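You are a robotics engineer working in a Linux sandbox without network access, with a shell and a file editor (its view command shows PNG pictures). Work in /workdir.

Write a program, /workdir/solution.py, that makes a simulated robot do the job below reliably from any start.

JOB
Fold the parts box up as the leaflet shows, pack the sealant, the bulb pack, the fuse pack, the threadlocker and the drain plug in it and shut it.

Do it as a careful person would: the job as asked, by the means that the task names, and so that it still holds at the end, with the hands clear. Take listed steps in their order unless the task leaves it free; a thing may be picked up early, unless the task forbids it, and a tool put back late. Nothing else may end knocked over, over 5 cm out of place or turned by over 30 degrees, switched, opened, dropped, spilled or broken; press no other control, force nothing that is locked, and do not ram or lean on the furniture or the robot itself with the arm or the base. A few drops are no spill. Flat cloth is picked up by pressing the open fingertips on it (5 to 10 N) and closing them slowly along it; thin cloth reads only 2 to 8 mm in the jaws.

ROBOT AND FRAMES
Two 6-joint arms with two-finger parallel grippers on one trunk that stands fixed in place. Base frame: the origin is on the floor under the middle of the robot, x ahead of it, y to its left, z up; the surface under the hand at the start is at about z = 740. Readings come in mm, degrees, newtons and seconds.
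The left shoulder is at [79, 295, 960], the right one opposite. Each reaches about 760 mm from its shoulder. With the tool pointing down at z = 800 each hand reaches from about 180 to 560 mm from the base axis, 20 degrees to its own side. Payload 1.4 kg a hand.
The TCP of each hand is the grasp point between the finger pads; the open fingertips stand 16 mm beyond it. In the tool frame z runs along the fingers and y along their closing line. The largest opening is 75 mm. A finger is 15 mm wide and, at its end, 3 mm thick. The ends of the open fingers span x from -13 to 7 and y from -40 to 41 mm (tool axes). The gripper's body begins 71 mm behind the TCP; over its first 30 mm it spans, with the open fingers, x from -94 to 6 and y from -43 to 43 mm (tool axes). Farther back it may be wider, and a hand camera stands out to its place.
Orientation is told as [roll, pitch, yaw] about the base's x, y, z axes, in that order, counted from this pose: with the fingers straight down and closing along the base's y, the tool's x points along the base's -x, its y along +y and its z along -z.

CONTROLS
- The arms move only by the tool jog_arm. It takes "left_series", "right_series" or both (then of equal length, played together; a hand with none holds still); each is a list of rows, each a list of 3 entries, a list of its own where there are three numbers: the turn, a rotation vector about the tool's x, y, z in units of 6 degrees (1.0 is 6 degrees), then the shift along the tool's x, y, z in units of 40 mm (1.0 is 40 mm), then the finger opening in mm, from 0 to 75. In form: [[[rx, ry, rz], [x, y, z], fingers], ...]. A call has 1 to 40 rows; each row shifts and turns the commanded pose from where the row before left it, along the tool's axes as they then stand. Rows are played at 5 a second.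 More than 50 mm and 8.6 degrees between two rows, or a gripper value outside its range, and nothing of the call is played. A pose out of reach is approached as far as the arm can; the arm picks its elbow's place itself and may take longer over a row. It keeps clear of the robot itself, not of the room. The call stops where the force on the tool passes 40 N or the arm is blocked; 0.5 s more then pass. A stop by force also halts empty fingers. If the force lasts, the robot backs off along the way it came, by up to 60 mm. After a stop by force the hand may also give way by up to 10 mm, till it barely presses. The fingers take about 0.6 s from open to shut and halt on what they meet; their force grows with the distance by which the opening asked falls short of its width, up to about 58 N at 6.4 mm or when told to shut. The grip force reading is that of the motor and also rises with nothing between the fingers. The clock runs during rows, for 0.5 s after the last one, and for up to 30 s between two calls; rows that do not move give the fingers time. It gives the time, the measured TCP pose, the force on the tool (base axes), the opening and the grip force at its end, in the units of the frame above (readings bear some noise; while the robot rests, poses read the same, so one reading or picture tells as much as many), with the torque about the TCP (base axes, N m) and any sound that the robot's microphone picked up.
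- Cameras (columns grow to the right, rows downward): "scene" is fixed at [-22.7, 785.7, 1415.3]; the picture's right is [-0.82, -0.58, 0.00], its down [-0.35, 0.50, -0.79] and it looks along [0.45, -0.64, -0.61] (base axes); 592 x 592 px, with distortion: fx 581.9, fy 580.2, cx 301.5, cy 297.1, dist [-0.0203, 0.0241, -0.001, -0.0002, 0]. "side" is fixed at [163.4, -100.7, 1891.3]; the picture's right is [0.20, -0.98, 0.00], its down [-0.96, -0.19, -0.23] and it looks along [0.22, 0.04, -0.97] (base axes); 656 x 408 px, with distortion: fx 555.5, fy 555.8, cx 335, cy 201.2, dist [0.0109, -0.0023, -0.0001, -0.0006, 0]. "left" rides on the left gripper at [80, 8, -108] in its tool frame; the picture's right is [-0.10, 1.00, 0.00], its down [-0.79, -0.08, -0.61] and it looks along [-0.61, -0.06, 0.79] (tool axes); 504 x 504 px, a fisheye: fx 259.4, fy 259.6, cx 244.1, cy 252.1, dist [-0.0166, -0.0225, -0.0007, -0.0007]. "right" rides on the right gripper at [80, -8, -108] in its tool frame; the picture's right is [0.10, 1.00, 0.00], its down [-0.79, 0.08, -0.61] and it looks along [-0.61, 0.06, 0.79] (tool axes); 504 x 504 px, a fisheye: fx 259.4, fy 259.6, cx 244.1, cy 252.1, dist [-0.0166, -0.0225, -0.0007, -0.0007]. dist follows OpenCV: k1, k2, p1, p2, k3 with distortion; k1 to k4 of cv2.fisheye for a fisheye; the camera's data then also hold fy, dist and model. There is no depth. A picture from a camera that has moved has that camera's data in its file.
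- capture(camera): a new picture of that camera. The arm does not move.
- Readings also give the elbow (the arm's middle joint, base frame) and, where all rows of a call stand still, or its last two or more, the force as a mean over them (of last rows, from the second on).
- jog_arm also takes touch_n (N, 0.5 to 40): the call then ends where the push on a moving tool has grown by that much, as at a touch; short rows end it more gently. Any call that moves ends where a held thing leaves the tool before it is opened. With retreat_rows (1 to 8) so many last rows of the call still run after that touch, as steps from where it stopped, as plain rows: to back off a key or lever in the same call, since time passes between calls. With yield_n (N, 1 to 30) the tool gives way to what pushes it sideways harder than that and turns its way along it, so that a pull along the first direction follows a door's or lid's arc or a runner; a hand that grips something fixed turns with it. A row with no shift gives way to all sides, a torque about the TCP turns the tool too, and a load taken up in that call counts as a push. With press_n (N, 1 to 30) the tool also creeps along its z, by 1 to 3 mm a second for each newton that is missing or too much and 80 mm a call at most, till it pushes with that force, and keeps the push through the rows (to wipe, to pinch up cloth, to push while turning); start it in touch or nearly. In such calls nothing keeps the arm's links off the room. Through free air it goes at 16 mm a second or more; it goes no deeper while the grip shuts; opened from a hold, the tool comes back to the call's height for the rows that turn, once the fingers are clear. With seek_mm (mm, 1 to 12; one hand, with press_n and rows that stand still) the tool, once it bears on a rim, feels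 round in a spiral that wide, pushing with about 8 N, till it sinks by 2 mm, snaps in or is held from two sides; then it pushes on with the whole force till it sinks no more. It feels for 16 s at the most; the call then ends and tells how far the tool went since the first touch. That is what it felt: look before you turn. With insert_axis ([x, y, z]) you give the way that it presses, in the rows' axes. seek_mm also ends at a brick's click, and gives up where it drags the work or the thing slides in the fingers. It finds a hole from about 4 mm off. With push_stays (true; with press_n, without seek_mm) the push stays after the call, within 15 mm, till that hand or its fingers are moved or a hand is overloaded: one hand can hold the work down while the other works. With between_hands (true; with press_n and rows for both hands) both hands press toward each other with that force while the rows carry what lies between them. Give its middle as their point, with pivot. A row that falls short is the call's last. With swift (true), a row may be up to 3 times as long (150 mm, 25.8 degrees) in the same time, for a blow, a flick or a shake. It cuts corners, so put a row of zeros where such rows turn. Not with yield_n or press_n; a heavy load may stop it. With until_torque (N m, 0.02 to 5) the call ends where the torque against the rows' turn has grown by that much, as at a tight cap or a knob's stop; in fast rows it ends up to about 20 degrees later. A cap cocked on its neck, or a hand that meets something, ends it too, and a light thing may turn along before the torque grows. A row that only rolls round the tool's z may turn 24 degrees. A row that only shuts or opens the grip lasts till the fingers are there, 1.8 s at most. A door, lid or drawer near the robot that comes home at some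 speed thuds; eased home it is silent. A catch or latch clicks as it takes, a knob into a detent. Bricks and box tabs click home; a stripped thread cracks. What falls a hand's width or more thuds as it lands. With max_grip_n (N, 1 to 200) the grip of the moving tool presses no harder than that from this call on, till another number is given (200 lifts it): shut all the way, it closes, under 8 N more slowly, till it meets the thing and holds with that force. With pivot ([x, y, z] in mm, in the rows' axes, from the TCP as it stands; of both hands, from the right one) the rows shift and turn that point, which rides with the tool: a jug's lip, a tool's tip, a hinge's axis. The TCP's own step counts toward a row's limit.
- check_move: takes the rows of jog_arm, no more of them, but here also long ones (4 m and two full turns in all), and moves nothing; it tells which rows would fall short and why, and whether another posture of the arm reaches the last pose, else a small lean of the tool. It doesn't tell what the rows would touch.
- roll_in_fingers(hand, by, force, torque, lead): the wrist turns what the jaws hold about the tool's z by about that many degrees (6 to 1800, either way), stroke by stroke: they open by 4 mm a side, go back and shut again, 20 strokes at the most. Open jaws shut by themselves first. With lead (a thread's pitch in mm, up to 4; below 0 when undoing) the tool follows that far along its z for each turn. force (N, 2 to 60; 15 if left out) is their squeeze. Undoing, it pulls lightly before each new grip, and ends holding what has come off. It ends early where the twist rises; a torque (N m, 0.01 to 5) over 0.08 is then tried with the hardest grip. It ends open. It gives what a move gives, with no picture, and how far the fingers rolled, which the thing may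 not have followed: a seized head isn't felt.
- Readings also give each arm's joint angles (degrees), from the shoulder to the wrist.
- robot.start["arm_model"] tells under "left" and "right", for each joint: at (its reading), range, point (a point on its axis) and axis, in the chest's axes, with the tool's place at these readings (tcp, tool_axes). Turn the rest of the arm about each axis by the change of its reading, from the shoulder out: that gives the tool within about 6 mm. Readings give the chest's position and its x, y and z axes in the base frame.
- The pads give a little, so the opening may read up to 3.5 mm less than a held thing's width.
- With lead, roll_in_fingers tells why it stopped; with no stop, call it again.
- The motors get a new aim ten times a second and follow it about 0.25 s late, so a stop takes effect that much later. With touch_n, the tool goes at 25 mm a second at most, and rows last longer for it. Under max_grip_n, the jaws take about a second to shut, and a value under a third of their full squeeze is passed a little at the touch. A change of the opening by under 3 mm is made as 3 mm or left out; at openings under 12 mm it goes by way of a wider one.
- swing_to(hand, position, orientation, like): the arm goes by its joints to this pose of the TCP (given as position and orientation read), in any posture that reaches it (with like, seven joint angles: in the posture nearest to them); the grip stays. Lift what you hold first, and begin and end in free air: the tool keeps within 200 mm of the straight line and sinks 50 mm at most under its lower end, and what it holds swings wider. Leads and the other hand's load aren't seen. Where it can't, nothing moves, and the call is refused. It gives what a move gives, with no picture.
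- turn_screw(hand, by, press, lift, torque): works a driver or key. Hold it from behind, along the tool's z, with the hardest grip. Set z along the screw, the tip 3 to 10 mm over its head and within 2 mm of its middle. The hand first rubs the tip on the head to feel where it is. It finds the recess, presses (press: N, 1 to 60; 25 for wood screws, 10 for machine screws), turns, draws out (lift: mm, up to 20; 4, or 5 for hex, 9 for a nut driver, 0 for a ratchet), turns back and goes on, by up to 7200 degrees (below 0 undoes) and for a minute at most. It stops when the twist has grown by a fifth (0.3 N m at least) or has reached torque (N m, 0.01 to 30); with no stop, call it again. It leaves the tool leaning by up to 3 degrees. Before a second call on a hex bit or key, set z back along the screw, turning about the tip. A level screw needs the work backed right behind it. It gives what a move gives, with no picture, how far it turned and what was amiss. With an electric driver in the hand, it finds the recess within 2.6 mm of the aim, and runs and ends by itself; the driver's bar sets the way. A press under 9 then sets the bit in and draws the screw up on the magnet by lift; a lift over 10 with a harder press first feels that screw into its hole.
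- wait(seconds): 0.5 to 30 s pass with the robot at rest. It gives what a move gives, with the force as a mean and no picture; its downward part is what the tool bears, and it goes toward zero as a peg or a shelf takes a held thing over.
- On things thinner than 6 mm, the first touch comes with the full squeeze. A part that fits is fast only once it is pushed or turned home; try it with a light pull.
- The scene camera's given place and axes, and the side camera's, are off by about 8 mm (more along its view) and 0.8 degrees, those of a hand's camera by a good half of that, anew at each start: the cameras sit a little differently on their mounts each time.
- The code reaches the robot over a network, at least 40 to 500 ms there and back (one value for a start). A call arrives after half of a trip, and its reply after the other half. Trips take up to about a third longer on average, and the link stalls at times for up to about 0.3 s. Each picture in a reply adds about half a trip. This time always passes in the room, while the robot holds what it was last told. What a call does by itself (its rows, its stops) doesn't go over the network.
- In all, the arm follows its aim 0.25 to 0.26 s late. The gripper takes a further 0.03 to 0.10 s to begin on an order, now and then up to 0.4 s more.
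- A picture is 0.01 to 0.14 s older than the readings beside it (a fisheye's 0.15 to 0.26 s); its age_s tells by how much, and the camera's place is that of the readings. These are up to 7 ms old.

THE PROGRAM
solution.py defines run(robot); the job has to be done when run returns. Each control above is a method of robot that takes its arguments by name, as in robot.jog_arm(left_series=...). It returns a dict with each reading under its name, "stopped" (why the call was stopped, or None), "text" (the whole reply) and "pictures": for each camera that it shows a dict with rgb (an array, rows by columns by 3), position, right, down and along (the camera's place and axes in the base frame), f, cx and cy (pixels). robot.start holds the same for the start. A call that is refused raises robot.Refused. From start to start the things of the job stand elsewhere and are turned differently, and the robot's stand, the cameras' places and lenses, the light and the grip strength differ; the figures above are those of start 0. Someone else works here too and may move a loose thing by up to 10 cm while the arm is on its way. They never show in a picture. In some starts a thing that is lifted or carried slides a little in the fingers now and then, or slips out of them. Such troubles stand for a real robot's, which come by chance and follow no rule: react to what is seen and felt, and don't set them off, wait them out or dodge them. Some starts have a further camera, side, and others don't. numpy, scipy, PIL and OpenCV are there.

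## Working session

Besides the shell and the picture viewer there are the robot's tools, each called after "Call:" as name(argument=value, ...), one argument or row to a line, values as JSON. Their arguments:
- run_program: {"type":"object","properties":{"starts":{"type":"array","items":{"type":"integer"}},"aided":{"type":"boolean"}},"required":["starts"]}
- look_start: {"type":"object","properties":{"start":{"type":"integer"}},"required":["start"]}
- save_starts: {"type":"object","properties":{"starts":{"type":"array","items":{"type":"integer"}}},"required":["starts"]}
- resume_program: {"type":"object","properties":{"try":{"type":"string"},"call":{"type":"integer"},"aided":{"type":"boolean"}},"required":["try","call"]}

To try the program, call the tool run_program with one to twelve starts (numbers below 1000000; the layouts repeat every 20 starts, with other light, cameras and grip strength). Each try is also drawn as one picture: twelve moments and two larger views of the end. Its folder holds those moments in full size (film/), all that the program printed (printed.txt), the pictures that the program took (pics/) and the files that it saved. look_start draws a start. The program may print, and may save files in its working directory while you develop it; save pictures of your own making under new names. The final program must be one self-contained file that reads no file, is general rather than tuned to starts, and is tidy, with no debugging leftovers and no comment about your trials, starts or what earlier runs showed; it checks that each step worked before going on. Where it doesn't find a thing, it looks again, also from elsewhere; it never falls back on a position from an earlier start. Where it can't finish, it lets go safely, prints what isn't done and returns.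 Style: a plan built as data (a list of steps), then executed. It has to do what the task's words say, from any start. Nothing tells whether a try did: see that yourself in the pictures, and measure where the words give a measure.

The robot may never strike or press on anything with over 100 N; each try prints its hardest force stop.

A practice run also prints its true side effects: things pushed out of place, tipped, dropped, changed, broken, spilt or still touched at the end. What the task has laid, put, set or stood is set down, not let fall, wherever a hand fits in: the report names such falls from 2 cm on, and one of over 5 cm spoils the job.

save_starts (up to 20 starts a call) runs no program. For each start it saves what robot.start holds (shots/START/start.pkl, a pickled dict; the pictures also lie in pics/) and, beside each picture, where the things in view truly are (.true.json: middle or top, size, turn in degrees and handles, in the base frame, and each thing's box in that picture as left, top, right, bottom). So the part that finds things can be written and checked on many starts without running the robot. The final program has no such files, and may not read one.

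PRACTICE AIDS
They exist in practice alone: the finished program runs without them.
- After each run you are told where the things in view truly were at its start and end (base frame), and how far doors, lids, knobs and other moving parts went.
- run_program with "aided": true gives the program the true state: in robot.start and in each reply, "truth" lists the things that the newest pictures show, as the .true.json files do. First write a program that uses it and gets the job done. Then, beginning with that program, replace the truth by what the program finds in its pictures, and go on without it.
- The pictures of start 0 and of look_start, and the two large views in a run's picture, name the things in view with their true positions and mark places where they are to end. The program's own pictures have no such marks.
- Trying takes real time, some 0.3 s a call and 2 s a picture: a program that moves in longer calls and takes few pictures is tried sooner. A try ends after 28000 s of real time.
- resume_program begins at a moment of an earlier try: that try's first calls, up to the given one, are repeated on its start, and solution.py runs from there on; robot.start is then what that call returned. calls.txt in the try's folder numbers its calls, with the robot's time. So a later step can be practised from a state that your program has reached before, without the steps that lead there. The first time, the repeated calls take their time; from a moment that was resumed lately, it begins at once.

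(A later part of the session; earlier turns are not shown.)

```bash
cd /workdir/dev; cat sv2.py; grep -n "def high_views" -A8 ../src/*.py; grep -n "def view_of" -A14 ../src/*.py; sed -n 17,74p ../src/p3_vision.py; sed -n 236,300p ../src/p3_vision.py; grep -n FAR_TABLE ../src/*.py
```

```text
from sv1 import *
import lib
def go(run):
    A,shots,T=shots_of(run);marks=[];f=lib.sighting
    def sg(shot,box,*c):
        r=f(shot,box,*c);marks.append(shot.arm.name[0] if r else '.');return r
    lib.sighting=sg;t=time.time()
    box=find_blank(shots);e0=box.pose[:2,3]-T.pose[:2,3];ok=calibrate(list(A.values()),shots,box);lib.sighting=f
    m=''.join(marks);print(run,np.round(e0),' '.join(m[i:i+20] for i in range(40,len(m),20)),'ok',[sum(s.arm is a for s in ok) for a in A.values()],np.round(box.pose[:2,3]-T.pose[:2,3],1),f'{time.time()-t:.0f}s')
    return A
if __name__=='__main__':
  for p in sys.argv[1:]:
    for d in sorted(glob.glob('/workdir/runs/'+p+'*')): go(d.split('/')[-1])
../src/p45_calib.py:18:def high_views(shots):
../src/p45_calib.py-19-    return [view for view in map(view_of, shots) if view.eye[2] > TABLE + 270]
../src/p45_calib.py-20-
../src/p45_calib.py-21-
../src/p45_calib.py-22-def sighting(shot, box, leeway, reaches):
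../src/p45_calib.py-23-    """Where a shot has the box, told in the camera's frame, and the weight to give that. None if it is unclear."""
../src/p45_calib.py-24-    view = view_of(shot)
../src/p45_calib.py-25-    fit = fit_box(box, view, {"pose": leeway}, reaches)
../src/p45_calib.py-26-    if fit.found < 25 or fit.share < 0.7:
../src/p45_calib.py:12:def view_of(shot):
../src/p45_calib.py-13-    hand = shot.arm.pose_at(shot.postures[shot.arm][0] + shot.arm.offsets)
../src/p45_calib.py-14-    balls = [arm.balls_at(read + arm.offsets, width) for arm, (read, width) in shot.postures.items()]
../src/p45_calib.py-15-    return View(shot.picture, hand @ shot.arm.camera, np.vstack([*balls, carried(shot.arm.load, hand)]))
../src/p45_calib.py-16-
../src/p45_calib.py-17-
../src/p45_calib.py-18-def high_views(shots):
../src/p45_calib.py-19-    return [view for view in map(view_of, shots) if view.eye[2] > TABLE + 270]
../src/p45_calib.py-20-
../src/p45_calib.py-21-
../src/p45_calib.py-22-def sighting(shot, box, leeway, reaches):
../src/p45_calib.py-23-    """Where a shot has the box, told in the camera's frame, and the weight to give that. None if it is unclear."""
../src/p45_calib.py-24-    view = view_of(shot)
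../src/p45_calib.py-25-    fit = fit_box(box, view, {"pose": leeway}, reaches)
../src/p45_calib.py-26-    if fit.found < 25 or fit.share < 0.7:

class View:
    """A picture, where it was taken from, and the balls of the robot that stand in its way."""

    def __init__(self, picture, pose, balls):
        self.lens, self.pose, self.eye = picture, pose, pose[:3, 3]
        self.balls = balls[np.linalg.norm(balls[:, :3] - self.eye, axis=1) > balls[:, 3] + 22]
        rgb = cv2.GaussianBlur(picture["rgb"].astype(np.float32), (0, 0), 0.6) + 8
        red, green, blue = np.log(rgb).transpose(2, 0, 1)
        self.light, self.warm, self.green = np.log(rgb.mean(axis=2)), red - blue, green - (red + blue) / 2

    def pixels(self, points):
        x, y, z = np.moveaxis(apply(inverse(self.pose), points), -1, 0)
        k = self.lens["dist"]
        if self.lens["model"] == "fisheye":
            radius = np.hypot(x, y) + 1e-9
            angle = np.minimum(1.5, np.arctan2(radius, z))
            scale = angle * np.polyval([*k[3::-1], 1], angle ** 2) / radius
            u, v = x * scale, y * scale
        else:
            x, y = np.clip([x, y] / np.maximum(z, 1), -2, 2)
            square = x * x + y * y
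            scale = np.polyval([k[4], k[1], k[0], 1], square)
            u = x * scale + 2 * k[2] * x * y + k[3] * (square + 2 * x * x)
            v = y * scale + 2 * k[3] * x * y + k[2] * (square + 2 * y * y)
        return np.stack([self.lens["f"] * u + self.lens["cx"], self.lens["fy"] * v + self.lens["cy"]], axis=-1)

    def shows(self, points):
        """Which of the points (n, 3) lie in the picture and are not hidden by the robot."""
        pixels, sight = self.pixels(points), points - self.eye
        far = np.linalg.norm(sight, axis=1)
        shown = ((pixels > 3) & (pixels < vec(*self.light.shape[::-1]) - 4)).all(axis=1)
        shown &= sight @ self.pose[:3, 2] > 0.47 * far
        sight = sight / far[:, None]
        for *centre, radius in self.balls:
            along = sight @ (centre - self.eye)
            shown &= (along < 0) | (along > far + radius) | (norm(centre - self.eye) ** 2 - along ** 2 > (radius + 3) ** 2)
        return shown & ~self.hidden_by(points, *CHEST_PLATE)

    def hidden_by(self, points, low, high, pose=None):
        """Which of the points lie in or behind a block."""
        eye, points = (self.eye, points) if pose is None else (apply(inverse(pose), each) for each in (self.eye, points))
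        first, last = np.sort([(corner - eye) / (points - eye + 1e-9) for corner in (low, high)], axis=0)
        return np.maximum(0, first.max(axis=1)) <= np.minimum(1, last.min(axis=1))

    @staticmethod
    def values(image, pixels):
        flat = pixels.reshape(len(pixels), -1, 2).astype(np.float32)
        return cv2.remap(image, flat, None, cv2.INTER_LINEAR, borderMode=cv2.BORDER_REPLICATE).reshape(pixels.shape[:-1])


# ---------------------------------------------------------------- finding the box by its edges

# How an edge shows: card against grey, a dashed cut, card against card, the dark line of a flat crease.
OUTLINE, FLUTES, SHADE, CREASE = range(4)
PANEL_NAMES = list(PANELS)
Edges = namedtuple("Edges", "panel point along outward kind")

Ground = namedtuple("Ground", "shown light warm green")


class Grid:
    """Points of the table at even steps, from `low` to `high`."""

    def __init__(self, low, high, step):
        self.step = step
        x, y = np.meshgrid(*(np.arange(a, b, step) for a, b in zip(low, high)), indexing="ij")
        self.points = np.dstack([x, y, np.full(x.shape, TABLE)])

    def laid(self, view, height=0.0):
        """The view laid onto the grid, at that height over the table."""
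        points = self.points + height * Z
        shown = view.shows(points.reshape(-1, 3)).reshape(points.shape[:2]) & (unit(points - view.eye)[..., 2] < -0.25)
        pixels = view.pixels(points)
        return Ground(shown, *(view.values(image, pixels) for image in (view.light, view.warm, view.green)))

    def ground(self, view, height=0.0):
        """The same, with the bare table's shade and colour taken out."""
        shown, *layers = self.laid(view, height)
        return Ground(shown, *(layer - bare for layer, bare in zip(layers, table_colour(view))))

    def stamp(self, shapes, half):
        """A picture of convex shapes (points from the middle, and a value), each drawn over those before."""
        count = int(half / self.step)
        picture = np.zeros((2 * count + 1, 2 * count + 1), np.float32)
        for points, value in shapes:
            corners = np.int32(16 * (points[:, 1::-1] / self.step + count))
            cv2.fillConvexPoly(picture, cv2.convexHull(corners), value, shift=4)
        return picture

    def best_match(self, pose, yaws, score_of):
        """Turns and shifts a pose to where `score_of` (a turned pose, to a score for each grid point) is highest."""
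        best = -np.inf, pose
        for yaw in yaws:
            turned = about(pose[:3, 3], Z, yaw) @ pose
            score = score_of(turned)
            if score.max() > best[0]:
                best = score.max(), frame(turned[:3, :3], self.points[np.unravel_index(score.argmax(), score.shape)])
        return best


WHOLE_TABLE = Grid((120, -690), (840, 690), 3.0)
FAR_TABLE = Grid((170, -690), (840, 690), 3.0)
SURE_TABLE = Grid((300, -520), (700, 520), 12.0)


def table_colour(view):
    shown, *layers = SURE_TABLE.laid(view)
    if shown.sum() < 20:
        return 0, 0, 0
    warm, far = abs(layers[1]), np.linalg.norm(SURE_TABLE.points - view.eye, axis=2)
    grey = shown & (warm <= np.percentile(warm[shown], 15) + 0.08)
    return [np.median(layer[grey & (far <= np.median(far[grey]))]) for layer in layers]


def matched(evidence, stamp):
    return cv2.filter2D(np.float32(evidence), -1, np.float32(stamp), borderType=cv2.BORDER_CONSTANT)


def shadow_of(points, view):
    """Where the lines of sight through the points meet the table."""
    sight = points - view.eye
    return view.eye + sight * ((TABLE - view.eye[2]) / np.minimum(sight[:, 2:], -20))
../src/p3_vision.py:280:FAR_TABLE = Grid((170, -690), (840, 690), 3.0)
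../src/p5_bench.py:171:            if not self.spot(name, high_views(shots), FAR_TABLE):
../src/p5_bench.py:173:                if not self.spot(name, high_views(shots), FAR_TABLE):
../src/p7_pack.py:112:                or bench.spot(name, high_views(bench.tour(SECOND_TOUR)), FAR_TABLE)):
```

```bash
cd /workdir/dev; cat sv1.py | head -20; cat > sv3.py <<'EOF'
"""survey quality of things"""
from sv1 import *
from lg import load2,view_at
import lib
def survey_views(run):
    L=load2(run);caps=[i for i,(n,k,r) in L.items() if n=='capture' and k['camera'] in SIDE]
    late=next(L[i][1]['extra'] for i in L if L[i][1].get('extra') and L[i][1]['extra']['box'] is not None);V=[];T={}
    for i in caps[:20]:
        for h in SIDE: L[i][1]['extra']['arms'][h]['errors']=late['arms'][h]['errors']
        V.append(view_at(L[i]));T.update({t['name']:t for t in L[i][2]['truth']})
    return [v for v in V if v.eye[2]>TABLE+270],T
if __name__=='__main__':
  for p in sys.argv[1:]:
    for d in sorted(glob.glob('/workdir/runs/'+p+'*')):
        run=d.split('/')[-1]
        try: V,T=survey_views(run)
        except Exception as e: print(run,'--');continue
        o=[]
        for n,kind in KINDS.items():
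            q,P=search_thing(kind,V,FAR_TABLE);c=vec(*T[n]['centre'])
            q2,P2=search_thing(kind,V,FAR_TABLE,[(c*(1,1,0)+740*Z,90)])
            o.append(f"{n[:4]} {q:.2f} e{norm(P[:2,3]-c[:2]):.0f} ({q2:.2f})")
        print(run,*o,sep=' | ')
EOF
(python sv3.py 098 093 > /tmp/d1.txt & python sv3.py 07 08 > /tmp/d2.txt; wait); cat /tmp/d1.txt /tmp/d2.txt | grep -v -- "--"
```

```text
"""sv1.py RUN : replays the survey offline"""
from lg import *
def shots_of(run,count=20):
    L=load2(run);caps=[i for i in sorted(L) if L[i][0]=='capture'][:count]
    A=arms_of(L[caps[0]][1]);shots=[]
    for a in A.values(): a.set_errors(np.zeros(15))
    for i in caps:
        n,k,r=L[i];B=arms_of(k);a=A[k['camera']];p=dict(r['pictures'][a.name]);p['rgb']=cv2.imdecode(p['rgb'],1)
        post={A[h]:(B[h].read,B[h].width) for h in A};post[a]=(joints_for(a.side,camera_pose(p)@inverse(a.told_camera))[0],post[a][1])
        shots.append(Shot(a,p,post))
    T=Box(frame());
    for i in caps: truth_into(T,L[i][2].get('truth',[]))
    return A,shots,T
if __name__=='__main__':
    A,shots,T=shots_of(sys.argv[1])
    t=time.time();box=search_box(Box(frame(None,(0,0,TABLE))),high_views(shots),range(0,360,4));print(time.time()-t)
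    print('true',T.pose[:2,3],heading(T.pose),'found',box.pose[:2,3],heading(box.pose))
    box.pose=box.pose@np.diag([np.sign(box.pose[0,0]),1,1,1])
    for s in shots:
        f=fit_box(box,view_of(s),{'pose':(25,25,20,3,3,5)},(40,28,18,12,8,5,3));print(s.arm.name[0],f.found,round(f.share,2),end='; ')
098_start20 | seal 0.60 e2 (0.18) | bulb 0.64 e1 (0.00) | fuse 0.62 e1 (0.00) | thre 0.55 e2 (0.04) | drai 0.51 e1 (0.45)
098_start35 | seal 0.64 e2 (0.16) | bulb 0.56 e3 (0.24) | fuse 0.53 e2 (0.00) | thre 0.39 e2 (0.00) | drai 0.70 e1 (0.40)
098_start37 | seal 0.63 e1 (0.53) | bulb 0.38 e2 (0.20) | fuse 0.62 e2 (0.00) | thre 0.59 e4 (0.12) | drai 0.66 e3 (0.48)
098_start40 | seal 0.40 e1 (0.16) | bulb 0.67 e1 (0.00) | fuse 0.58 e1 (0.00) | thre 0.57 e2 (0.05) | drai 0.50 e1 (0.44)
098_start46 | seal 0.53 e0 (0.17) | bulb 0.57 e2 (0.00) | fuse 0.51 e3 (0.00) | thre 0.49 e4 (0.06) | drai 0.46 e3 (0.43)
098_start58 | seal 0.49 e4 (0.21) | bulb 0.64 e2 (0.22) | fuse 0.34 e5 (0.00) | thre 0.55 e3 (0.04) | drai 0.47 e114 (0.47)
093_start20 | seal 0.60 e2 (0.18) | bulb 0.64 e1 (0.00) | fuse 0.63 e1 (0.00) | thre 0.57 e2 (0.04) | drai 0.52 e1 (0.45)
093_start21 | seal 0.61 e4 (0.18) | bulb 0.65 e4 (0.17) | fuse 0.60 e2 (0.00) | thre 0.61 e3 (0.14) | drai 0.70 e1 (0.44)
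093_start23 | seal 0.61 e1 (0.15) | bulb 0.53 e3 (0.23) | fuse 0.50 e6 (0.00) | thre 0.51 e3 (0.07) | drai 0.71 e2 (0.37)
093_start25 | seal 0.56 e2 (0.16) | bulb 0.61 e2 (0.00) | fuse 0.69 e0 (0.00) | thre 0.48 e2 (0.06) | drai 0.55 e2 (0.40)
093_start30 | seal 0.51 e3 (0.14) | bulb 0.65 e1 (0.24) | fuse 0.46 e1 (0.00) | thre 0.60 e2 (0.08) | drai 0.58 e1 (0.50)
093_start31 | seal 0.65 e3 (0.19) | bulb 0.59 e2 (0.17) | fuse 0.58 e2 (0.00) | thre 0.46 e4 (0.12) | drai 0.55 e4 (0.46)Traceback (most recent call last):
  File "/workdir/dev/sv3.py", line 20, in <module>
    q,P=search_thing(kind,V,FAR_TABLE);c=vec(*T[n]['centre'])
        ~~~~~~~~~~~~^^^^^^^^^^^^^^^^^^
  File "/tmp/all_5497.py", line 767, in search_thing
    score = matched(share, np.where(stamp > 0, 1 / (stamp > 0).sum(), 3 * stamp / (stamp < 0).sum()))
  File "/tmp/all_5497.py", line 624, in matched
    return cv2.filter2D(np.float32(evidence), -1, np.float32(stamp), borderType=cv2.BORDER_CONSTANT)
           ~~~~~~~~~~~~^^^^^^^^^^^^^^^^^^^^^^^^^^^^^^^^^^^^^^^^^^^^^^^^^^^^^^^^^^^^^^^^^^^^^^^^^^^^^
cv2.error: OpenCV(4.12.0) :-1: error: (-5:Bad argument) in function 'filter2D'
> Overload resolution failed:
>  - src is not a numpy array, neither a scalar
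>  - Expected Ptr<cv::UMat> for argument 'src'
```

```bash
cd /workdir/dev; python - <<'EOF'
from ed import *
sub('/workdir/dev/sv3.py','''            q,P=search_thing(kind,V,FAR_TABLE);c=vec(*T[n]['centre'])
            q2,P2=search_thing(kind,V,FAR_TABLE,[(c*(1,1,0)+740*Z,90)])
            o.append(f"{n[:4]} {q:.2f} e{norm(P[:2,3]-c[:2]):.0f} ({q2:.2f})")''','''            q,P=search_thing(kind,V,FAR_TABLE,tk);c=vec(*T[n]['centre'])
            q2,P2=search_thing(kind,V,FAR_TABLE,tk+[(c*(1,1,0)+740*Z,kind.length/2+30)])
            tk.append((apply(P,kind.grip*X),kind.width/2+18))
            o.append(f"{n[:4]} {q:.2f} e{norm(P[:2,3]-c[:2]):.0f} ({q2:.2f}{r1(P2[:2,3]) if q2>.25 else ''})")''')
sub('/workdir/dev/sv3.py',"        o=[]\n","        o=[];tk=[]\n        if len(V)<4: continue\n")
EOF
(python sv3.py 098 093 > /tmp/d1.txt 2>&1 & python sv3.py 06 07 08 > /tmp/d2.txt 2>&1; wait); cat /tmp/d1.txt /tmp/d2.txt | grep -v -- "--"
```

```text
098_start20 | seal 0.60 e2 (0.18) | bulb 0.64 e1 (0.00) | fuse 0.62 e1 (0.00) | thre 0.55 e2 (0.04) | drai 0.51 e1 (0.34[586, 476])
098_start35 | seal 0.64 e2 (0.16) | bulb 0.56 e3 (0.24) | fuse 0.53 e2 (0.00) | thre 0.39 e2 (0.00) | drai 0.70 e1 (0.08)
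098_start37 | seal 0.63 e1 (0.53[271, -712]) | bulb 0.38 e2 (0.20) | fuse 0.62 e2 (0.00) | thre 0.59 e4 (0.12) | drai 0.66 e3 (0.04)
098_start40 | seal 0.40 e1 (0.16) | bulb 0.67 e1 (0.00) | fuse 0.58 e1 (0.00) | thre 0.57 e2 (0.05) | drai 0.50 e1 (0.08)
098_start46 | seal 0.53 e0 (0.17) | bulb 0.57 e2 (0.00) | fuse 0.51 e3 (0.26[582, -283]) | thre 0.49 e4 (0.06) | drai 0.46 e3 (0.30[367, 464])
098_start58 | seal 0.49 e4 (0.21) | bulb 0.64 e2 (0.22) | fuse 0.34 e5 (0.00) | thre 0.55 e3 (0.04) | drai 0.43 e2 (0.03)
093_start20 | seal 0.60 e2 (0.18) | bulb 0.64 e1 (0.00) | fuse 0.63 e1 (0.00) | thre 0.57 e2 (0.04) | drai 0.52 e1 (0.34[583, 478])
093_start21 | seal 0.61 e4 (0.18) | bulb 0.65 e4 (0.17) | fuse 0.60 e2 (0.00) | thre 0.61 e3 (0.14) | drai 0.70 e1 (0.11)
093_start23 | seal 0.61 e1 (0.15) | bulb 0.53 e3 (0.23) | fuse 0.50 e6 (0.00) | thre 0.51 e3 (0.07) | drai 0.71 e2 (0.01)
093_start25 | seal 0.56 e2 (0.16) | bulb 0.61 e2 (0.00) | fuse 0.69 e0 (0.00) | thre 0.48 e2 (0.06) | drai 0.55 e2 (0.11)
093_start30 | seal 0.51 e3 (0.14) | bulb 0.65 e1 (0.24) | fuse 0.46 e1 (0.00) | thre 0.60 e2 (0.08) | drai 0.58 e1 (0.46[517, 241])
093_start31 | seal 0.65 e3 (0.19) | bulb 0.59 e2 (0.17) | fuse 0.58 e2 (0.00) | thre 0.46 e4 (0.12) | drai 0.55 e4 (0.08)
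061_start0 | seal 0.59 e1 (0.15) | bulb 0.64 e1 (0.00) | fuse 0.64 e2 (0.00) | thre 0.56 e2 (0.17) | drai 0.50 e1 (0.35[583, 478])
061_start1 | seal 0.61 e3 (0.19) | bulb 0.65 e4 (0.17) | fuse 0.62 e1 (0.00) | thre 0.62 e2 (0.15) | drai 0.70 e0 (0.25[193, 664])
061_start17 | seal 0.61 e1 (0.37[268, -680]) | bulb 0.51 e2 (0.20) | fuse 0.60 e2 (0.00) | thre 0.63 e2 (0.25) | drai 0.60 e2 (0.03)
061_start2 | seal 0.61 e2 (0.18) | bulb 0.64 e0 (0.22) | fuse 0.61 e2 (0.00) | thre 0.61 e2 (0.06) | drai 0.65 e2 (0.15)
062_start2 | seal 0.56 e777 (0.56[223, 312]) | bulb 0.34 e1046 (0.34[314, 624]) | fuse 0.26 e12 (0.00) | thre 0.61 e3 (0.05) | drai 0.80 e4 (0.22)
Traceback (most recent call last):
  File "/workdir/dev/sv3.py", line 23, in <module>
    tk.append((apply(P,kind.grip*X),kind.width/2+18))
               ~~~~~^^^^^^^^^^^^^^^
  File "/tmp/all_5522.py", line 74, in apply
    return np.asarray(points, float) @ T[:3, :3].T + T[:3, 3]
                                       ~^^^^^^^^
TypeError: 'NoneType' object is not subscriptable
```

```bash
cd /workdir/dev; python - <<'EOF'
from ed import *
sub('p3','FAR_TABLE = Grid((170, -690), (840, 690), 3.0)','FAR_TABLE = Grid((170, -621), (840, 621), 3.0)')
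sub('p3','''        best = max(best, fit_thing(kind, views, spot + Z * kind.height / 2), key=lambda fit: fit[0])
''','''        quality, pose = fit_thing(kind, views, spot + Z * kind.height / 2)
        if quality > best[0] and all(norm(pose[:3, 3] - middle) > radius - 10 for middle, radius in taken):
            best = quality, pose
''')
sub('p3','view.hidden_by(behind, low - 1, high + 1, pose)','view.hidden_by(behind, low - 3, high + (3, 3, 1), pose)')
cut('p5','''        for name in KINDS:
            if not self.spot(name, high_views''','    def tightness','''        for name in KINDS:
            if not (self.spot_anywhere(name, shots) or self.spot_anywhere(name, shots + self.tour(SECOND_TOUR))):
                raise Trouble(f"the {name} is not to be seen")

    def search(self, name, views, grid):
        """How well a thing shows in the views, from 0 to 1, and the pose of its middle."""
        taken = [(pose[:3, 3], KINDS[other].width / 2 + 18) for other, pose in self.things.items() if other != name]
        quality, pose = search_thing(KINDS[name], views, grid, taken)
        if name in self.things:                         # most likely it still lies as it did
            known = self.things[name]
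            staying = fit_thing(KINDS[name], views, apply(known, -KINDS[name].grip * X), heading(known))
            quality, pose = staying if staying[0] > max(0.35, 0.8 * quality) else (quality, pose)
        if quality < 0.5 and KINDS[name].small:
            blocks = [thing_block(other, pose) for other, pose in self.things.items() if other != name]
            off_table = Block(vec(-999, -999, 0), vec(max(190, self.table_edge) + 10, 999, TABLE), None)
            toppled, there = search_speck(views, grid, self.box, [*blocks, *self.fixtures, off_table])
            quality, pose = (toppled, there) if toppled > max(0.5, quality + 0.15) else (quality, pose)
        return quality, pose

    def note_thing(self, name, quality, pose):
        if quality > 0.35:
            self.things[name] = pose @ frame(None, KINDS[name].grip * X)
        return quality > 0.35

    def spot(self, name, views, point, reach=180):
        """Looks for a thing round a point and notes its pose. Tells whether it was found."""
        return bool(views) and self.note_thing(name, *self.search(name, views, Grid(point[:2] - reach, point[:2] + reach, 2.0)))

    def spot_anywhere(self, name, shots):
        """The same all over the table; a faint find is looked at from near by."""
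        quality, pose = self.search(name, high_views(shots), FAR_TABLE)
        if 0.15 < quality < 0.45 and self.spot(name, self.views_round(self.arm_near(pose), pose[:3, 3]), pose[:3, 3]):
            return True
        return self.note_thing(name, quality, pose)

    def arm_near(self, pose):
        return self.arms["left" if pose[1, 3] > 0 else "right"]

''')
cut('p7','''        near = Grid(here[:2] - 180''','''            if self.box.contains(self.things[name]):    #''','''        if not (from_here and bench.spot(name, [view_of(bench.shoot(arm))], here)
                or bench.spot(name, bench.views_round(arm, here), here) or bench.spot_anywhere(name, bench.tour(SECOND_TOUR))):
''')
cut('p7','''        near = Grid(laid[:2, 3] - 90''','''        return not self.misplaced''','''        self.bench.spot(name, [view_of(self.bench.shoot(arm))], laid[:3, 3], 90)
        if self.misplaced(name):
            self.things[name] = laid
            self.bench.spot(name, self.bench.views_round(arm, laid[:3, 3]), laid[:3, 3], 90)
''')
sub('p7','''        arm = bench.arms["left" if pose[1, 3] > 0 else "right"]
''','''        arm = bench.arm_near(pose)
''')
sub('p7','''            arm = self.bench.arms["left" if point[1] > 0 else "right"]
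''','''            arm = self.bench.arm_near(frame(None, point))
''')
EOF
cat dj.py
```

```text
"""development wrapper: logs, truth comparison, resume, dry runs"""
from lib import *
import glob,copy,traceback,time,builtins
import lib
NOTES=[]
def note(*a): NOTES.append(' '.join(str(x) for x in a))
def r1(v): return np.round(v).astype(int).tolist() if np.ndim(v) else int(round(v))
class Tap2(Tap):
    def __init__(s,r): super().__init__(r);s.truth={};s.fresh={};s.base=0;s.clock=0
    def __getattr__(s,n):
        def f(**k):
            r=getattr(s.r,n)(**k);s.clock=r.get('clock',s.clock)
            q={a:b for a,b in r.items() if a!='text'}
            if n=='capture':
                q['pictures']={c:dict(p,rgb=cv2.imencode('.jpg',p['rgb'],[1,97,cv2.IMWRITE_JPEG_SAMPLING_FACTOR,cv2.IMWRITE_JPEG_SAMPLING_FACTOR_444])[1]) for c,p in r['pictures'].items()}
                s.fresh={t['name']:t for t in r.get('truth',[])};s.truth.update(s.fresh)
            fr=[f'{f.name}:{f.lineno}' for f in traceback.extract_stack() if f.name not in('move','travel','f','play','track','<module>')][-1]
            s.log.append((n,dict(k,at=fr,extra=s.extra() if s.extra else None),q))
            if r.get('heard'): note('   SOUND',s.n,r['heard'])
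            if r.get('stopped'): note('   STOP',s.n,fr,r['stopped'][:150])
            return r
        return f
    @property
    def n(s): return s.base+len(s.log)-1
def sees(self,view,states,f=Bench.sees_box):
    tap=self.hands.robot;fits=[];fb=lib.fit_creases
    lib.fit_creases=lambda *a,**k:fits.append(fb(*a,**k)) or fits[-1]
    before=Box(self.box.pose,dict(self.box.angles))
    spans={n:v for s in states for n,v in s.items() if np.ndim(v)}
    try: ok=f(self,view,states)
    finally: lib.fit_creases=fb
    if len(fits)>1: note('     scores',[r1(edge_score(x.box,view)) for x in fits]);fits.sort(key=lambda x:edge_score(x.box,view))
    F=fits[-1];T=Box(self.box.pose);got=truth_into(T,tap.fresh.values());e=F.box.pose[:2,3]-T.pose[:2,3]
    tap.log[-1][1].update(before=before,spans=spans,states=states,after=F.box,ok=ok)
    bad=[n for n in got if n in spans or abs(got[n]-F.box.angles[n])>5 and abs(F.box.angles[n]-before.angles[n])>3]
    if spans or not ok or bad or norm(e)>3.5:
        note(f"  #{tap.n} {'ok' if ok else 'NO'} {F.found}/{F.share:.2f}",*(['e',r1(e)] if norm(e)>2.5 else []),*[f"{short(n)}{F.box.angles[n]:.0f}"+(f"({got[n]:.0f})" if n in got else '')+(f"~{F.doubt[n]:.0f}" if F.doubt.get(n,0)>3 else '') for n in HINGED if n in spans or n in bad])
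    return ok
def spot(self,name,views,grid,f=Bench.spot):
    tap=self.hands.robot;q=[];st=lib.search_thing
    lib.search_thing=lambda *a,**k:q.append(st(*a,**k)) or q[-1]
    try: ok=f(self,name,views,grid)
    finally: lib.search_thing=st
    t=tap.truth.get(name);o=f"  #{tap.n} {name[:4]} {q[0][0]:.2f}"
    if ok:
        P=self.things[name];o+=f" at {r1(P[:2,3])}"
        if t: o+=f" e{r1(P[:2,3]-apply(frame(rz(t['yaw']),t['centre']),(KINDS[name].grip,0,0))[:2])} {wrapped(heading(P)-t['yaw'],180) if name!='drain plug' else 0:.0f}"
    elif t: o+=f" MISSED {r1(t['centre'])}"
    if len(views)<3 or not ok: note(o)
    return ok
class DJ(Job):
    def attempt(s,step):
        tap=s.bench.hands.robot;i=PLAN.index(step)
        if not isinstance(tap.r,Fake):
            s.bench.hands.robot=None;hold=s.hold;s.hold=[k for k,v in vars(lib).items() if v is hold and k.isupper()][0] if hold else None
            s.states=None;st=pickle.dumps(s);s.bench.hands.robot=tap;s.hold=hold;STATES[tap.n]=(i,st)
        b=s.bench.box
        note(f"[{i}] @{tap.n} t{tap.clock:.0f} {step.title}",*([r1(b.pose[:2,3]),r1(wrapped(heading(b.pose),180))] if b else []))
        ok=super().attempt(step)
        if step.title=='look round' and ok: note('  stand',r1(s.bench.fixtures[0].pose[:2,3]) if s.bench.fixtures[0].pose is not None else None,'edge',s.bench.table_edge,'station',r1(s.folder.station[:2,3]),{n[:4]:r1(p[:2,3]) for n,p in s.bench.things.items()})
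        if not ok: note('  FAILED');FAILS.append(i)
        return ok
STATES={};FAILS=[]
def dev_run(robot,stop=None,resume=None,plan=None,finish=True):
    Bench.sees_box=sees;Bench.spot=spot;tap=Tap2(robot);index=0
    lib.print=lambda *a:note('  !',*a)
    if resume:
        run,call=resume;index,st=pickle.load(open(glob.glob(f'/workdir/runs/{run}')[0]+'/states.pkl','rb'))[call];job=pickle.loads(st);job.bench.hands.robot=tap
        for a in job.bench.arms.values(): a.__dict__.setdefault('adrift',True)
        if job.packer: job.packer.__dict__.setdefault('strays',{});job.packer.__dict__.setdefault('stuck',set())
        job.hold=getattr(lib,job.hold) if job.hold else None;tap.base=call
    else: job=DJ(tap)
    b=job.bench
    tap.extra=lambda:dict(arms={h:{k:getattr(a,k) for k in('sent','aim','lean','errors','read','width','opening','told_camera')} for h,a in b.arms.items()},box=b.box and Box(b.box.pose.copy(),dict(b.box.angles)),things=dict(b.things),fixtures=b.fixtures,edge=b.table_edge)
    left=None
    try:
        left=job.work(PLAN[index:stop]) if plan is None else plan(job)
        if finish: job.finish()
    except Exception: note(traceback.format_exc()[-900:]);print(NOTES[-1])
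    finally:
        open('notes.txt','w').write('\n'.join(NOTES)+'\n');pickle.dump((tap.base,tap.log),open('log2.pkl','wb'));pickle.dump(STATES,open('states.pkl','wb'))
        print('fails',FAILS,'left',left and left[0].title,'t',round(tap.clock))
```

```bash
cd /workdir/dev; python - <<'EOF'
from ed import *
D='/workdir/dev/dj.py'
cut(D,'def spot(self','class DJ','''def note_thing(self,name,quality,pose,f=Bench.note_thing):
    tap=self.hands.robot;ok=f(self,name,quality,pose)
    t=tap.truth.get(name);o=f"  #{tap.n} {name[:4]} {quality:.2f}"
    if ok:
        P=self.things[name];o+=f" at {r1(P[:2,3])}"
        if t: o+=f" e{r1(P[:2,3]-apply(frame(rz(t['yaw']),t['centre']),(KINDS[name].grip,0,0))[:2])} {wrapped(heading(P)-t['yaw'],180) if name!='drain plug' else 0:.0f}"
    elif t: o+=f" MISSED {r1(t['centre'])}"
    note(o)
    return ok
''')
sub(D,'Bench.spot=spot','Bench.note_thing=note_thing')
sub(D,"setdefault('stuck',set())","setdefault('retakes',dict.fromkeys(KINDS,3))")
sub('p8','tries=5','tries=7')
sub('/workdir/dev/ib1.py','def tryspot(L,calls,name):','def tryspot(L,calls,name,reach=180):')
sub('/workdir/dev/ib1.py','Grid(here-180,here+180,2.0))','here,reach)')
EOF
cat > t48.py <<'EOF'
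from ib1 import *
from sp1 import SETS
for run,sets in SETS.items():
    L=load2(run)
    for calls in sets: print(run,calls[0],*[tryspot(L,[i],'drain plug') for i in calls],'all',tryspot(L,calls,'drain plug'),sep=' | ')
L=load2('098_start20')
for i in (96,104,112,120,129,145,532,548,589): print(i,tryspot(L,[i],'drain plug'))
EOF
(python t48.py > /tmp/d1.txt 2>&1 & python ib1.py 098 093 > /tmp/d2.txt 2>&1; wait); cat /tmp/d1.txt /tmp/d2.txt; sed -n 12,32p ../runs/098_start20/notes.txt | cut -c1-150; python lg.py 098_start20 77 130 | cut -c1-140
```

```text
093_start20 | 543 | d.25/.00 NO | d.10/.80 e4 | all | d.14/.80 e4
095_start21 | 505 | d.15/.73 e7 | d.06/.80 e4 | d.25/.91 e5 | all | d.18/.89 e5
095_start21 | 521 | d.19/.73 e5 | d.09/.71 e1 | d.25/.80 e3 | all | d.09/.74 e3
095_start21 | 537 | d.19/.59 e2 | d.13/.58 e4 | d.23/.67 e1 | all | d.15/.59 e2
095_start21 | 553 | d.16/.72 e2 | d.27/.77 e5 | d.17/.67 e2 | all | d.19/.70 e2
095_start21 | 570 | d.11/.70 e3 | d.21/.78 e4 | d.18/.69 e1 | all | d.09/.71 e2
095_start21 | 590 | d.00/.66 e3 | d.21/.67 e3 | d.00/.76 e2 | all | d.21/.66 e1
095_start21 | 609 | d.25/.36 NO | d.25/.36 NO | d.21/.02 NO | all | d.10/.35 NO
96 d.22/.35 NO
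104 d.22/.30 NO
112 d.20/.36 NO
120 d.22/.37 NO
129 d.14/.65 e4
145 d.30/.85 e1
532 d.30/.86 e4
548 d.33/.91 e5
589 d.33/.93 e5
098_start20 s.64 e2 | b.63 e5 | f.56 e4 | t.61 e8 | d.27/.48 NO
098_start35 s.50 e4 | b.61 e5 | f.65 e3 | t.56 e9 | d.13 e7
098_start37 s.62 e7 | b.63 e7 | f.62 e3 | t.59 e6 | d.51 e5
098_start40 s.65 e3 | b.60 e4 | f.49 e3 | t.64 e10 | d.13 e9
098_start46 s.62 e6 | b.63 e6 | f.55 e4 | t.55 e7 | d.11/.60 e52
098_start58 s.53 e4 | b.75 e10 | f.58 e8 | t.55 e8 | d.18/.24 e7
093_start20 s.63 e1 | b.58 e4 | f.55 e4 | t.57 e9
093_start21 s.53 e3 | b.62 e4 | f.60 e2 | t.54 e8 | d.23/.18 e6
093_start23 s.62 e3 | b.60 e6 | f.54 e4 | t.56 e5 | d.50 e5
093_start25 s.54 e5 | b.66 e7 | f.59 e4 | t.57 e5 | d.40 e5
093_start30 s.51 e6 | b.63 e6 | f.55 e5 | t.58 e7 | d.54 e7
093_start31 s.29 e7 | b.64 e7 | f.74 e2 | t.57 e6 | d.42 e5
  FAILED
[1] @80 t202 make room and bring the blank near [379, 63] 3
  #96 drai 0.21 MISSED [464, 343, 753]
  #104 drai 0.21 MISSED [464, 343, 753]
  #112 drai 0.20 MISSED [464, 343, 753]
  #120 drai 0.21 MISSED [464, 343, 753]
  #129 drai 0.14 at [461, 341] e[-3, -2] 0
  #145 drai 0.31 at [497, 428] e[-1, 0] 0
  #150 bulb 0.49 at [420, -202] e[0, 0] -1
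  #166 bulb 0.59 at [350, -386] e[-1, -2] 0
  #168 fuse 0.82 at [570, -216] e[0, 0] -0
  #184 fuse 0.66 at [563, -448] e[1, -4] -2
[2] @198 t457 lift the inner wall [373, -37] 0
  #207 ok 112/0.95 e [-3, -4] IW21(19)
[3] @207 t481 lift the far side [372, -39] 0
  #216 ok 138/1.00 FS17(16)~3
[4] @216 t502 lift the far wing [374, -36] -1
  #225 ok 137/0.96 FWi15(15)~5
[5] @225 t524 lift the flap [371, -34] 0
  #227 ok 103/0.92 e [-4, -1]
  #233 ok 82/0.94 e [-6, 0] flap18(18)~4
77 set_down:1942 l 13 [133.8 320.   36.7] [134.2 319.7  36.7] miss [-7, -41, -1] F [-1, -1, 1] w 0.5 0.0 stopped in row 1 (left hand): the h
78 back_off:1169 l 3 [128.7 323.3  36.7] [138.8 316.   36.7] miss [0, 0, 0] F [0, 0, 0] w 12.5 0.1   
79 back_off:1173 l 6 [115.6 306.3 101.6] [125.7 299.  101.6] miss [-1, 0, -2] F [-3, -1, -2] w 12.5 0.1   
80 back_off:1169 r 3 [ -72.1 -381.1  199. ] [ -72.8 -395.   198.9] miss [-2, 2, -1] F [4, -1, 1] w 14.0 0.0   
83 views_round:1251 l 19 [142.9 324.9 130.1] [142.2 312.4 130.1] miss [-1, 0, 0] F [-6, -2, 0] w 12.5 0.1   
84 cap l true [379, 64] 3 est [379.2  63.  740. ] {}
85 views_round:1251 l 18 [143.5 312.9 131.2] [132.9 306.3 131.2] miss [0, -1, 1] F [-5, -1, -1] w 12.5 0.1   
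86 cap l true [379, 64] 3 est [379.2  63.  740. ] {}
87 views_round:1251 l 33 [132.1 330.3 127.2] [142.  322.6 127.2] miss [-2, 0, -3] F [2, 0, -1] w 12.5 0.0   
88 cap l true [379, 64] 3 est [379.2  63.  740. ] {}
89 views_round:1251 l 21 [184.  428.2 131.8] [183.3 415.7 131.7] miss [0, 0, 2] F [-1, -1, 1] w 12.5 0.1   
90 cap l true [379, 64] 3 est [379.2  63.  740. ] {}
91 views_round:1251 l 19 [125.8 418.8 127.4] [115.2 412.1 127.6] miss [-3, -1, -3] F [5, 2, 0] w 12.5 0.0   
92 cap l true [379, 64] 3 est [379.2  63.  740. ] {}
93 views_round:1251 l 34 [177.8 430.3 132.1] [187.7 422.6 132.1] miss [-1, -1, 2] F [-4, 0, 0] w 12.5 0.0   
94 cap l true [379, 64] 3 est [379.2  63.  740. ] {}
95 go_over:1881 l 22 [ 84.4 302.3  53.3] [110.8 250.1  53.3] miss [-2, -1, -1] F [6, 0, -2] w 58.5 0.2   
96 cap l true [379, 64] 3 est [379.2  63.  740. ] {}
97 views_round:1251 l 11 [107.6 283.2 128.7] [106.9 269.  128.8] miss [-2, 0, -1] F [-1, 0, -1] w 14.2 0.1   
98 cap l true [379, 64] 3 est [379.2  63.  740. ] {}
99 views_round:1251 l 18 [110.3 271.8 130.8] [ 98.2 264.3 130.9] miss [0, 0, 1] F [-2, 1, 0] w 14.2 0.1   
100 cap l true [379, 64] 3 est [379.2  63.  740. ] {}
101 views_round:1251 l 33 [ 99.1 288.6 128.7] [110.3 279.9 128.7] miss [0, 0, -1] F [2, -1, 0] w 14.2 0.2   
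102 cap l true [379, 64] 3 est [379.2  63.  740. ] {}
103 go_over:1881 l 10 [ 84.9 303.2  54.2] [111.6 250.4  54. ] miss [-1, 0, 0] F [-1, 0, 1] w 59.2 0.0   
104 cap l true [379, 64] 3 est [379.2  63.  740. ] {}
105 views_round:1251 l 11 [108.3 282.7 128.6] [107.6 269.  128.5] miss [-1, 0, -1] F [0, -1, -2] w 13.8 0.1   
106 cap l true [379, 64] 3 est [379.2  63.  740. ] {}
107 views_round:1251 l 18 [110.  270.7 130.8] [ 98.3 263.4 130.9] miss [0, -1, 1] F [-5, -1, -1] w 13.8 0.1   
108 cap l true [379, 64] 3 est [379.2  63.  740. ] {}
109 views_round:1251 l 33 [ 98.2 287.8 128.6] [109.1 279.2 128.5] miss [-1, -1, -1] F [1, 0, 0] w 13.8 0.0   
110 cap l true [379, 64] 3 est [379.2  63.  740. ] {}
111 go_over:1881 l 10 [ 84.6 302.1  53. ] [111.2 249.7  53.1] miss [-2, -1, -1] F [0, 1, 1] w 58.8 0.0   
112 cap l true [379, 64] 3 est [379.2  63.  740. ] {}
113 views_round:1251 l 11 [108.2 282.1 128.4] [107.4 268.1 128.5] miss [-1, -1, -2] F [0, -1, -2] w 14.0 0.0   
114 cap l true [379, 64] 3 est [379.2  63.  740. ] {}
115 views_round:1251 l 18 [109.4 270.7 130.8] [ 97.5 263.3 130.9] miss [-1, -1, 1] F [-5, 0, -1] w 14.0 0.0   
116 cap l true [379, 64] 3 est [379.2  63.  740. ] {}
117 views_round:1251 l 33 [ 98.  287.8 128.4] [108.9 279.1 128.4] miss [-2, -1, -2] F [3, -1, 0] w 14.0 0.1   
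118 cap l true [379, 64] 3 est [379.2  63.  740. ] {}
119 go_over:1881 l 10 [ 85.  301.2  53.9] [111.4 249.   53.9] miss [-1, -2, 0] F [0, 1, 2] w 58.5 0.0   
120 cap l true [379, 64] 3 est [379.2  63.  740. ] {}
121 views_round:1251 l 11 [108.7 282.7 128.5] [107.9 268.5 128.4] miss [-1, -1, -2] F [-1, 0, -1] w 14.2 0.1   
122 cap l true [379, 64] 3 est [379.2  63.  740. ] {}
123 views_round:1251 l 18 [109.9 270.2 130.5] [ 97.8 262.7 130.6] miss [0, -2, 1] F [-3, 0, -1] w 14.2 0.0   
124 cap l true [379, 64] 3 est [379.2  63.  740. ] {}
125 views_round:1251 l 33 [ 98.7 287.2 128.3] [109.8 278.4 128.2] miss [-1, -2, -2] F [4, -1, 0] w 14.2 0.1   
126 cap l true [379, 64] 3 est [379.2  63.  740. ] {}
127 go_over:1881 l 40 [123.4 279.5  55.9] [ 64.4 275.8  57.9] miss [-5, 4, 3] F [-2, -1, 1] w 59.2 0.0   
128 go_over:1881 l 4 [126.6 271.5  53.3] [ 67.5 274.6  53.7] miss [-2, -1, -1] F [0, 1, 1] w 59.2 0.1   
129 cap l true [379, 64] 3 est [379.2  63.  740. ] {}
130 lower:1893 l 2 [119.7 268.6  42. ] [ 72.8 271.2  42.1] miss [0, -2, 0] F [0, 0, 2] w 47.0 0.0   
```

```bash
cd /workdir/dev; python - <<'EOF'
from ed import *
cut('p7','    def go_over(self','    def lower(self','''    def go_over(self, arm, name, hand):
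        """Brings the hand over a thing and looks. Gives the hand's pose on it anew, or None if it has been moved."""
        known = self.things[name]
        over = Way(self.over(arm, hand, known), self.opening(name, known) + 12)
        self.bench.go_to(self.bench.hands.other(arm), *PARKED)
        self.bench.travel(arm, over, still=2)
        self.look_for(arm, name)
        yaw = 0 if KINDS[name].small else wrapped(heading(self.things[name]) - heading(known), 180)
        self.things[name] = frame(rz(yaw) @ known[:3, :3], self.things[name][:3, 3])
        if norm(self.things[name] - known) > 12 or abs(yaw) > 12:
            return None
        if norm(over.pose - arm.aim) > 1:
            self.bench.travel(arm, over, still=2)
        return self.things[name] @ inverse(known) @ hand

''')
EOF
python dry2.py 3 | grep -v tight; ./use.sh dev
```

```text
  carry drai l 18 0 [560, 269] -> [560, 415]
  carry thre l 18 0 [495, 201] -> [455, 430]
== 3 station [373, -35]
  carry seal r 18 0 [563, -510] -> [360, 19]
  carry bulb r 18 0 [400, -453] -> [379, -56]
  draw fuse [684, -387] [544, -383]
  carry fuse r 18 0 [544, -383] -> [324, -55]
  carry thre l 18 0 [455, 430] -> [428, -30]
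  carry drai l 18 0 [560, 415] -> [327, -16]
  robot 1004 cpu 24
3 solution.py
```

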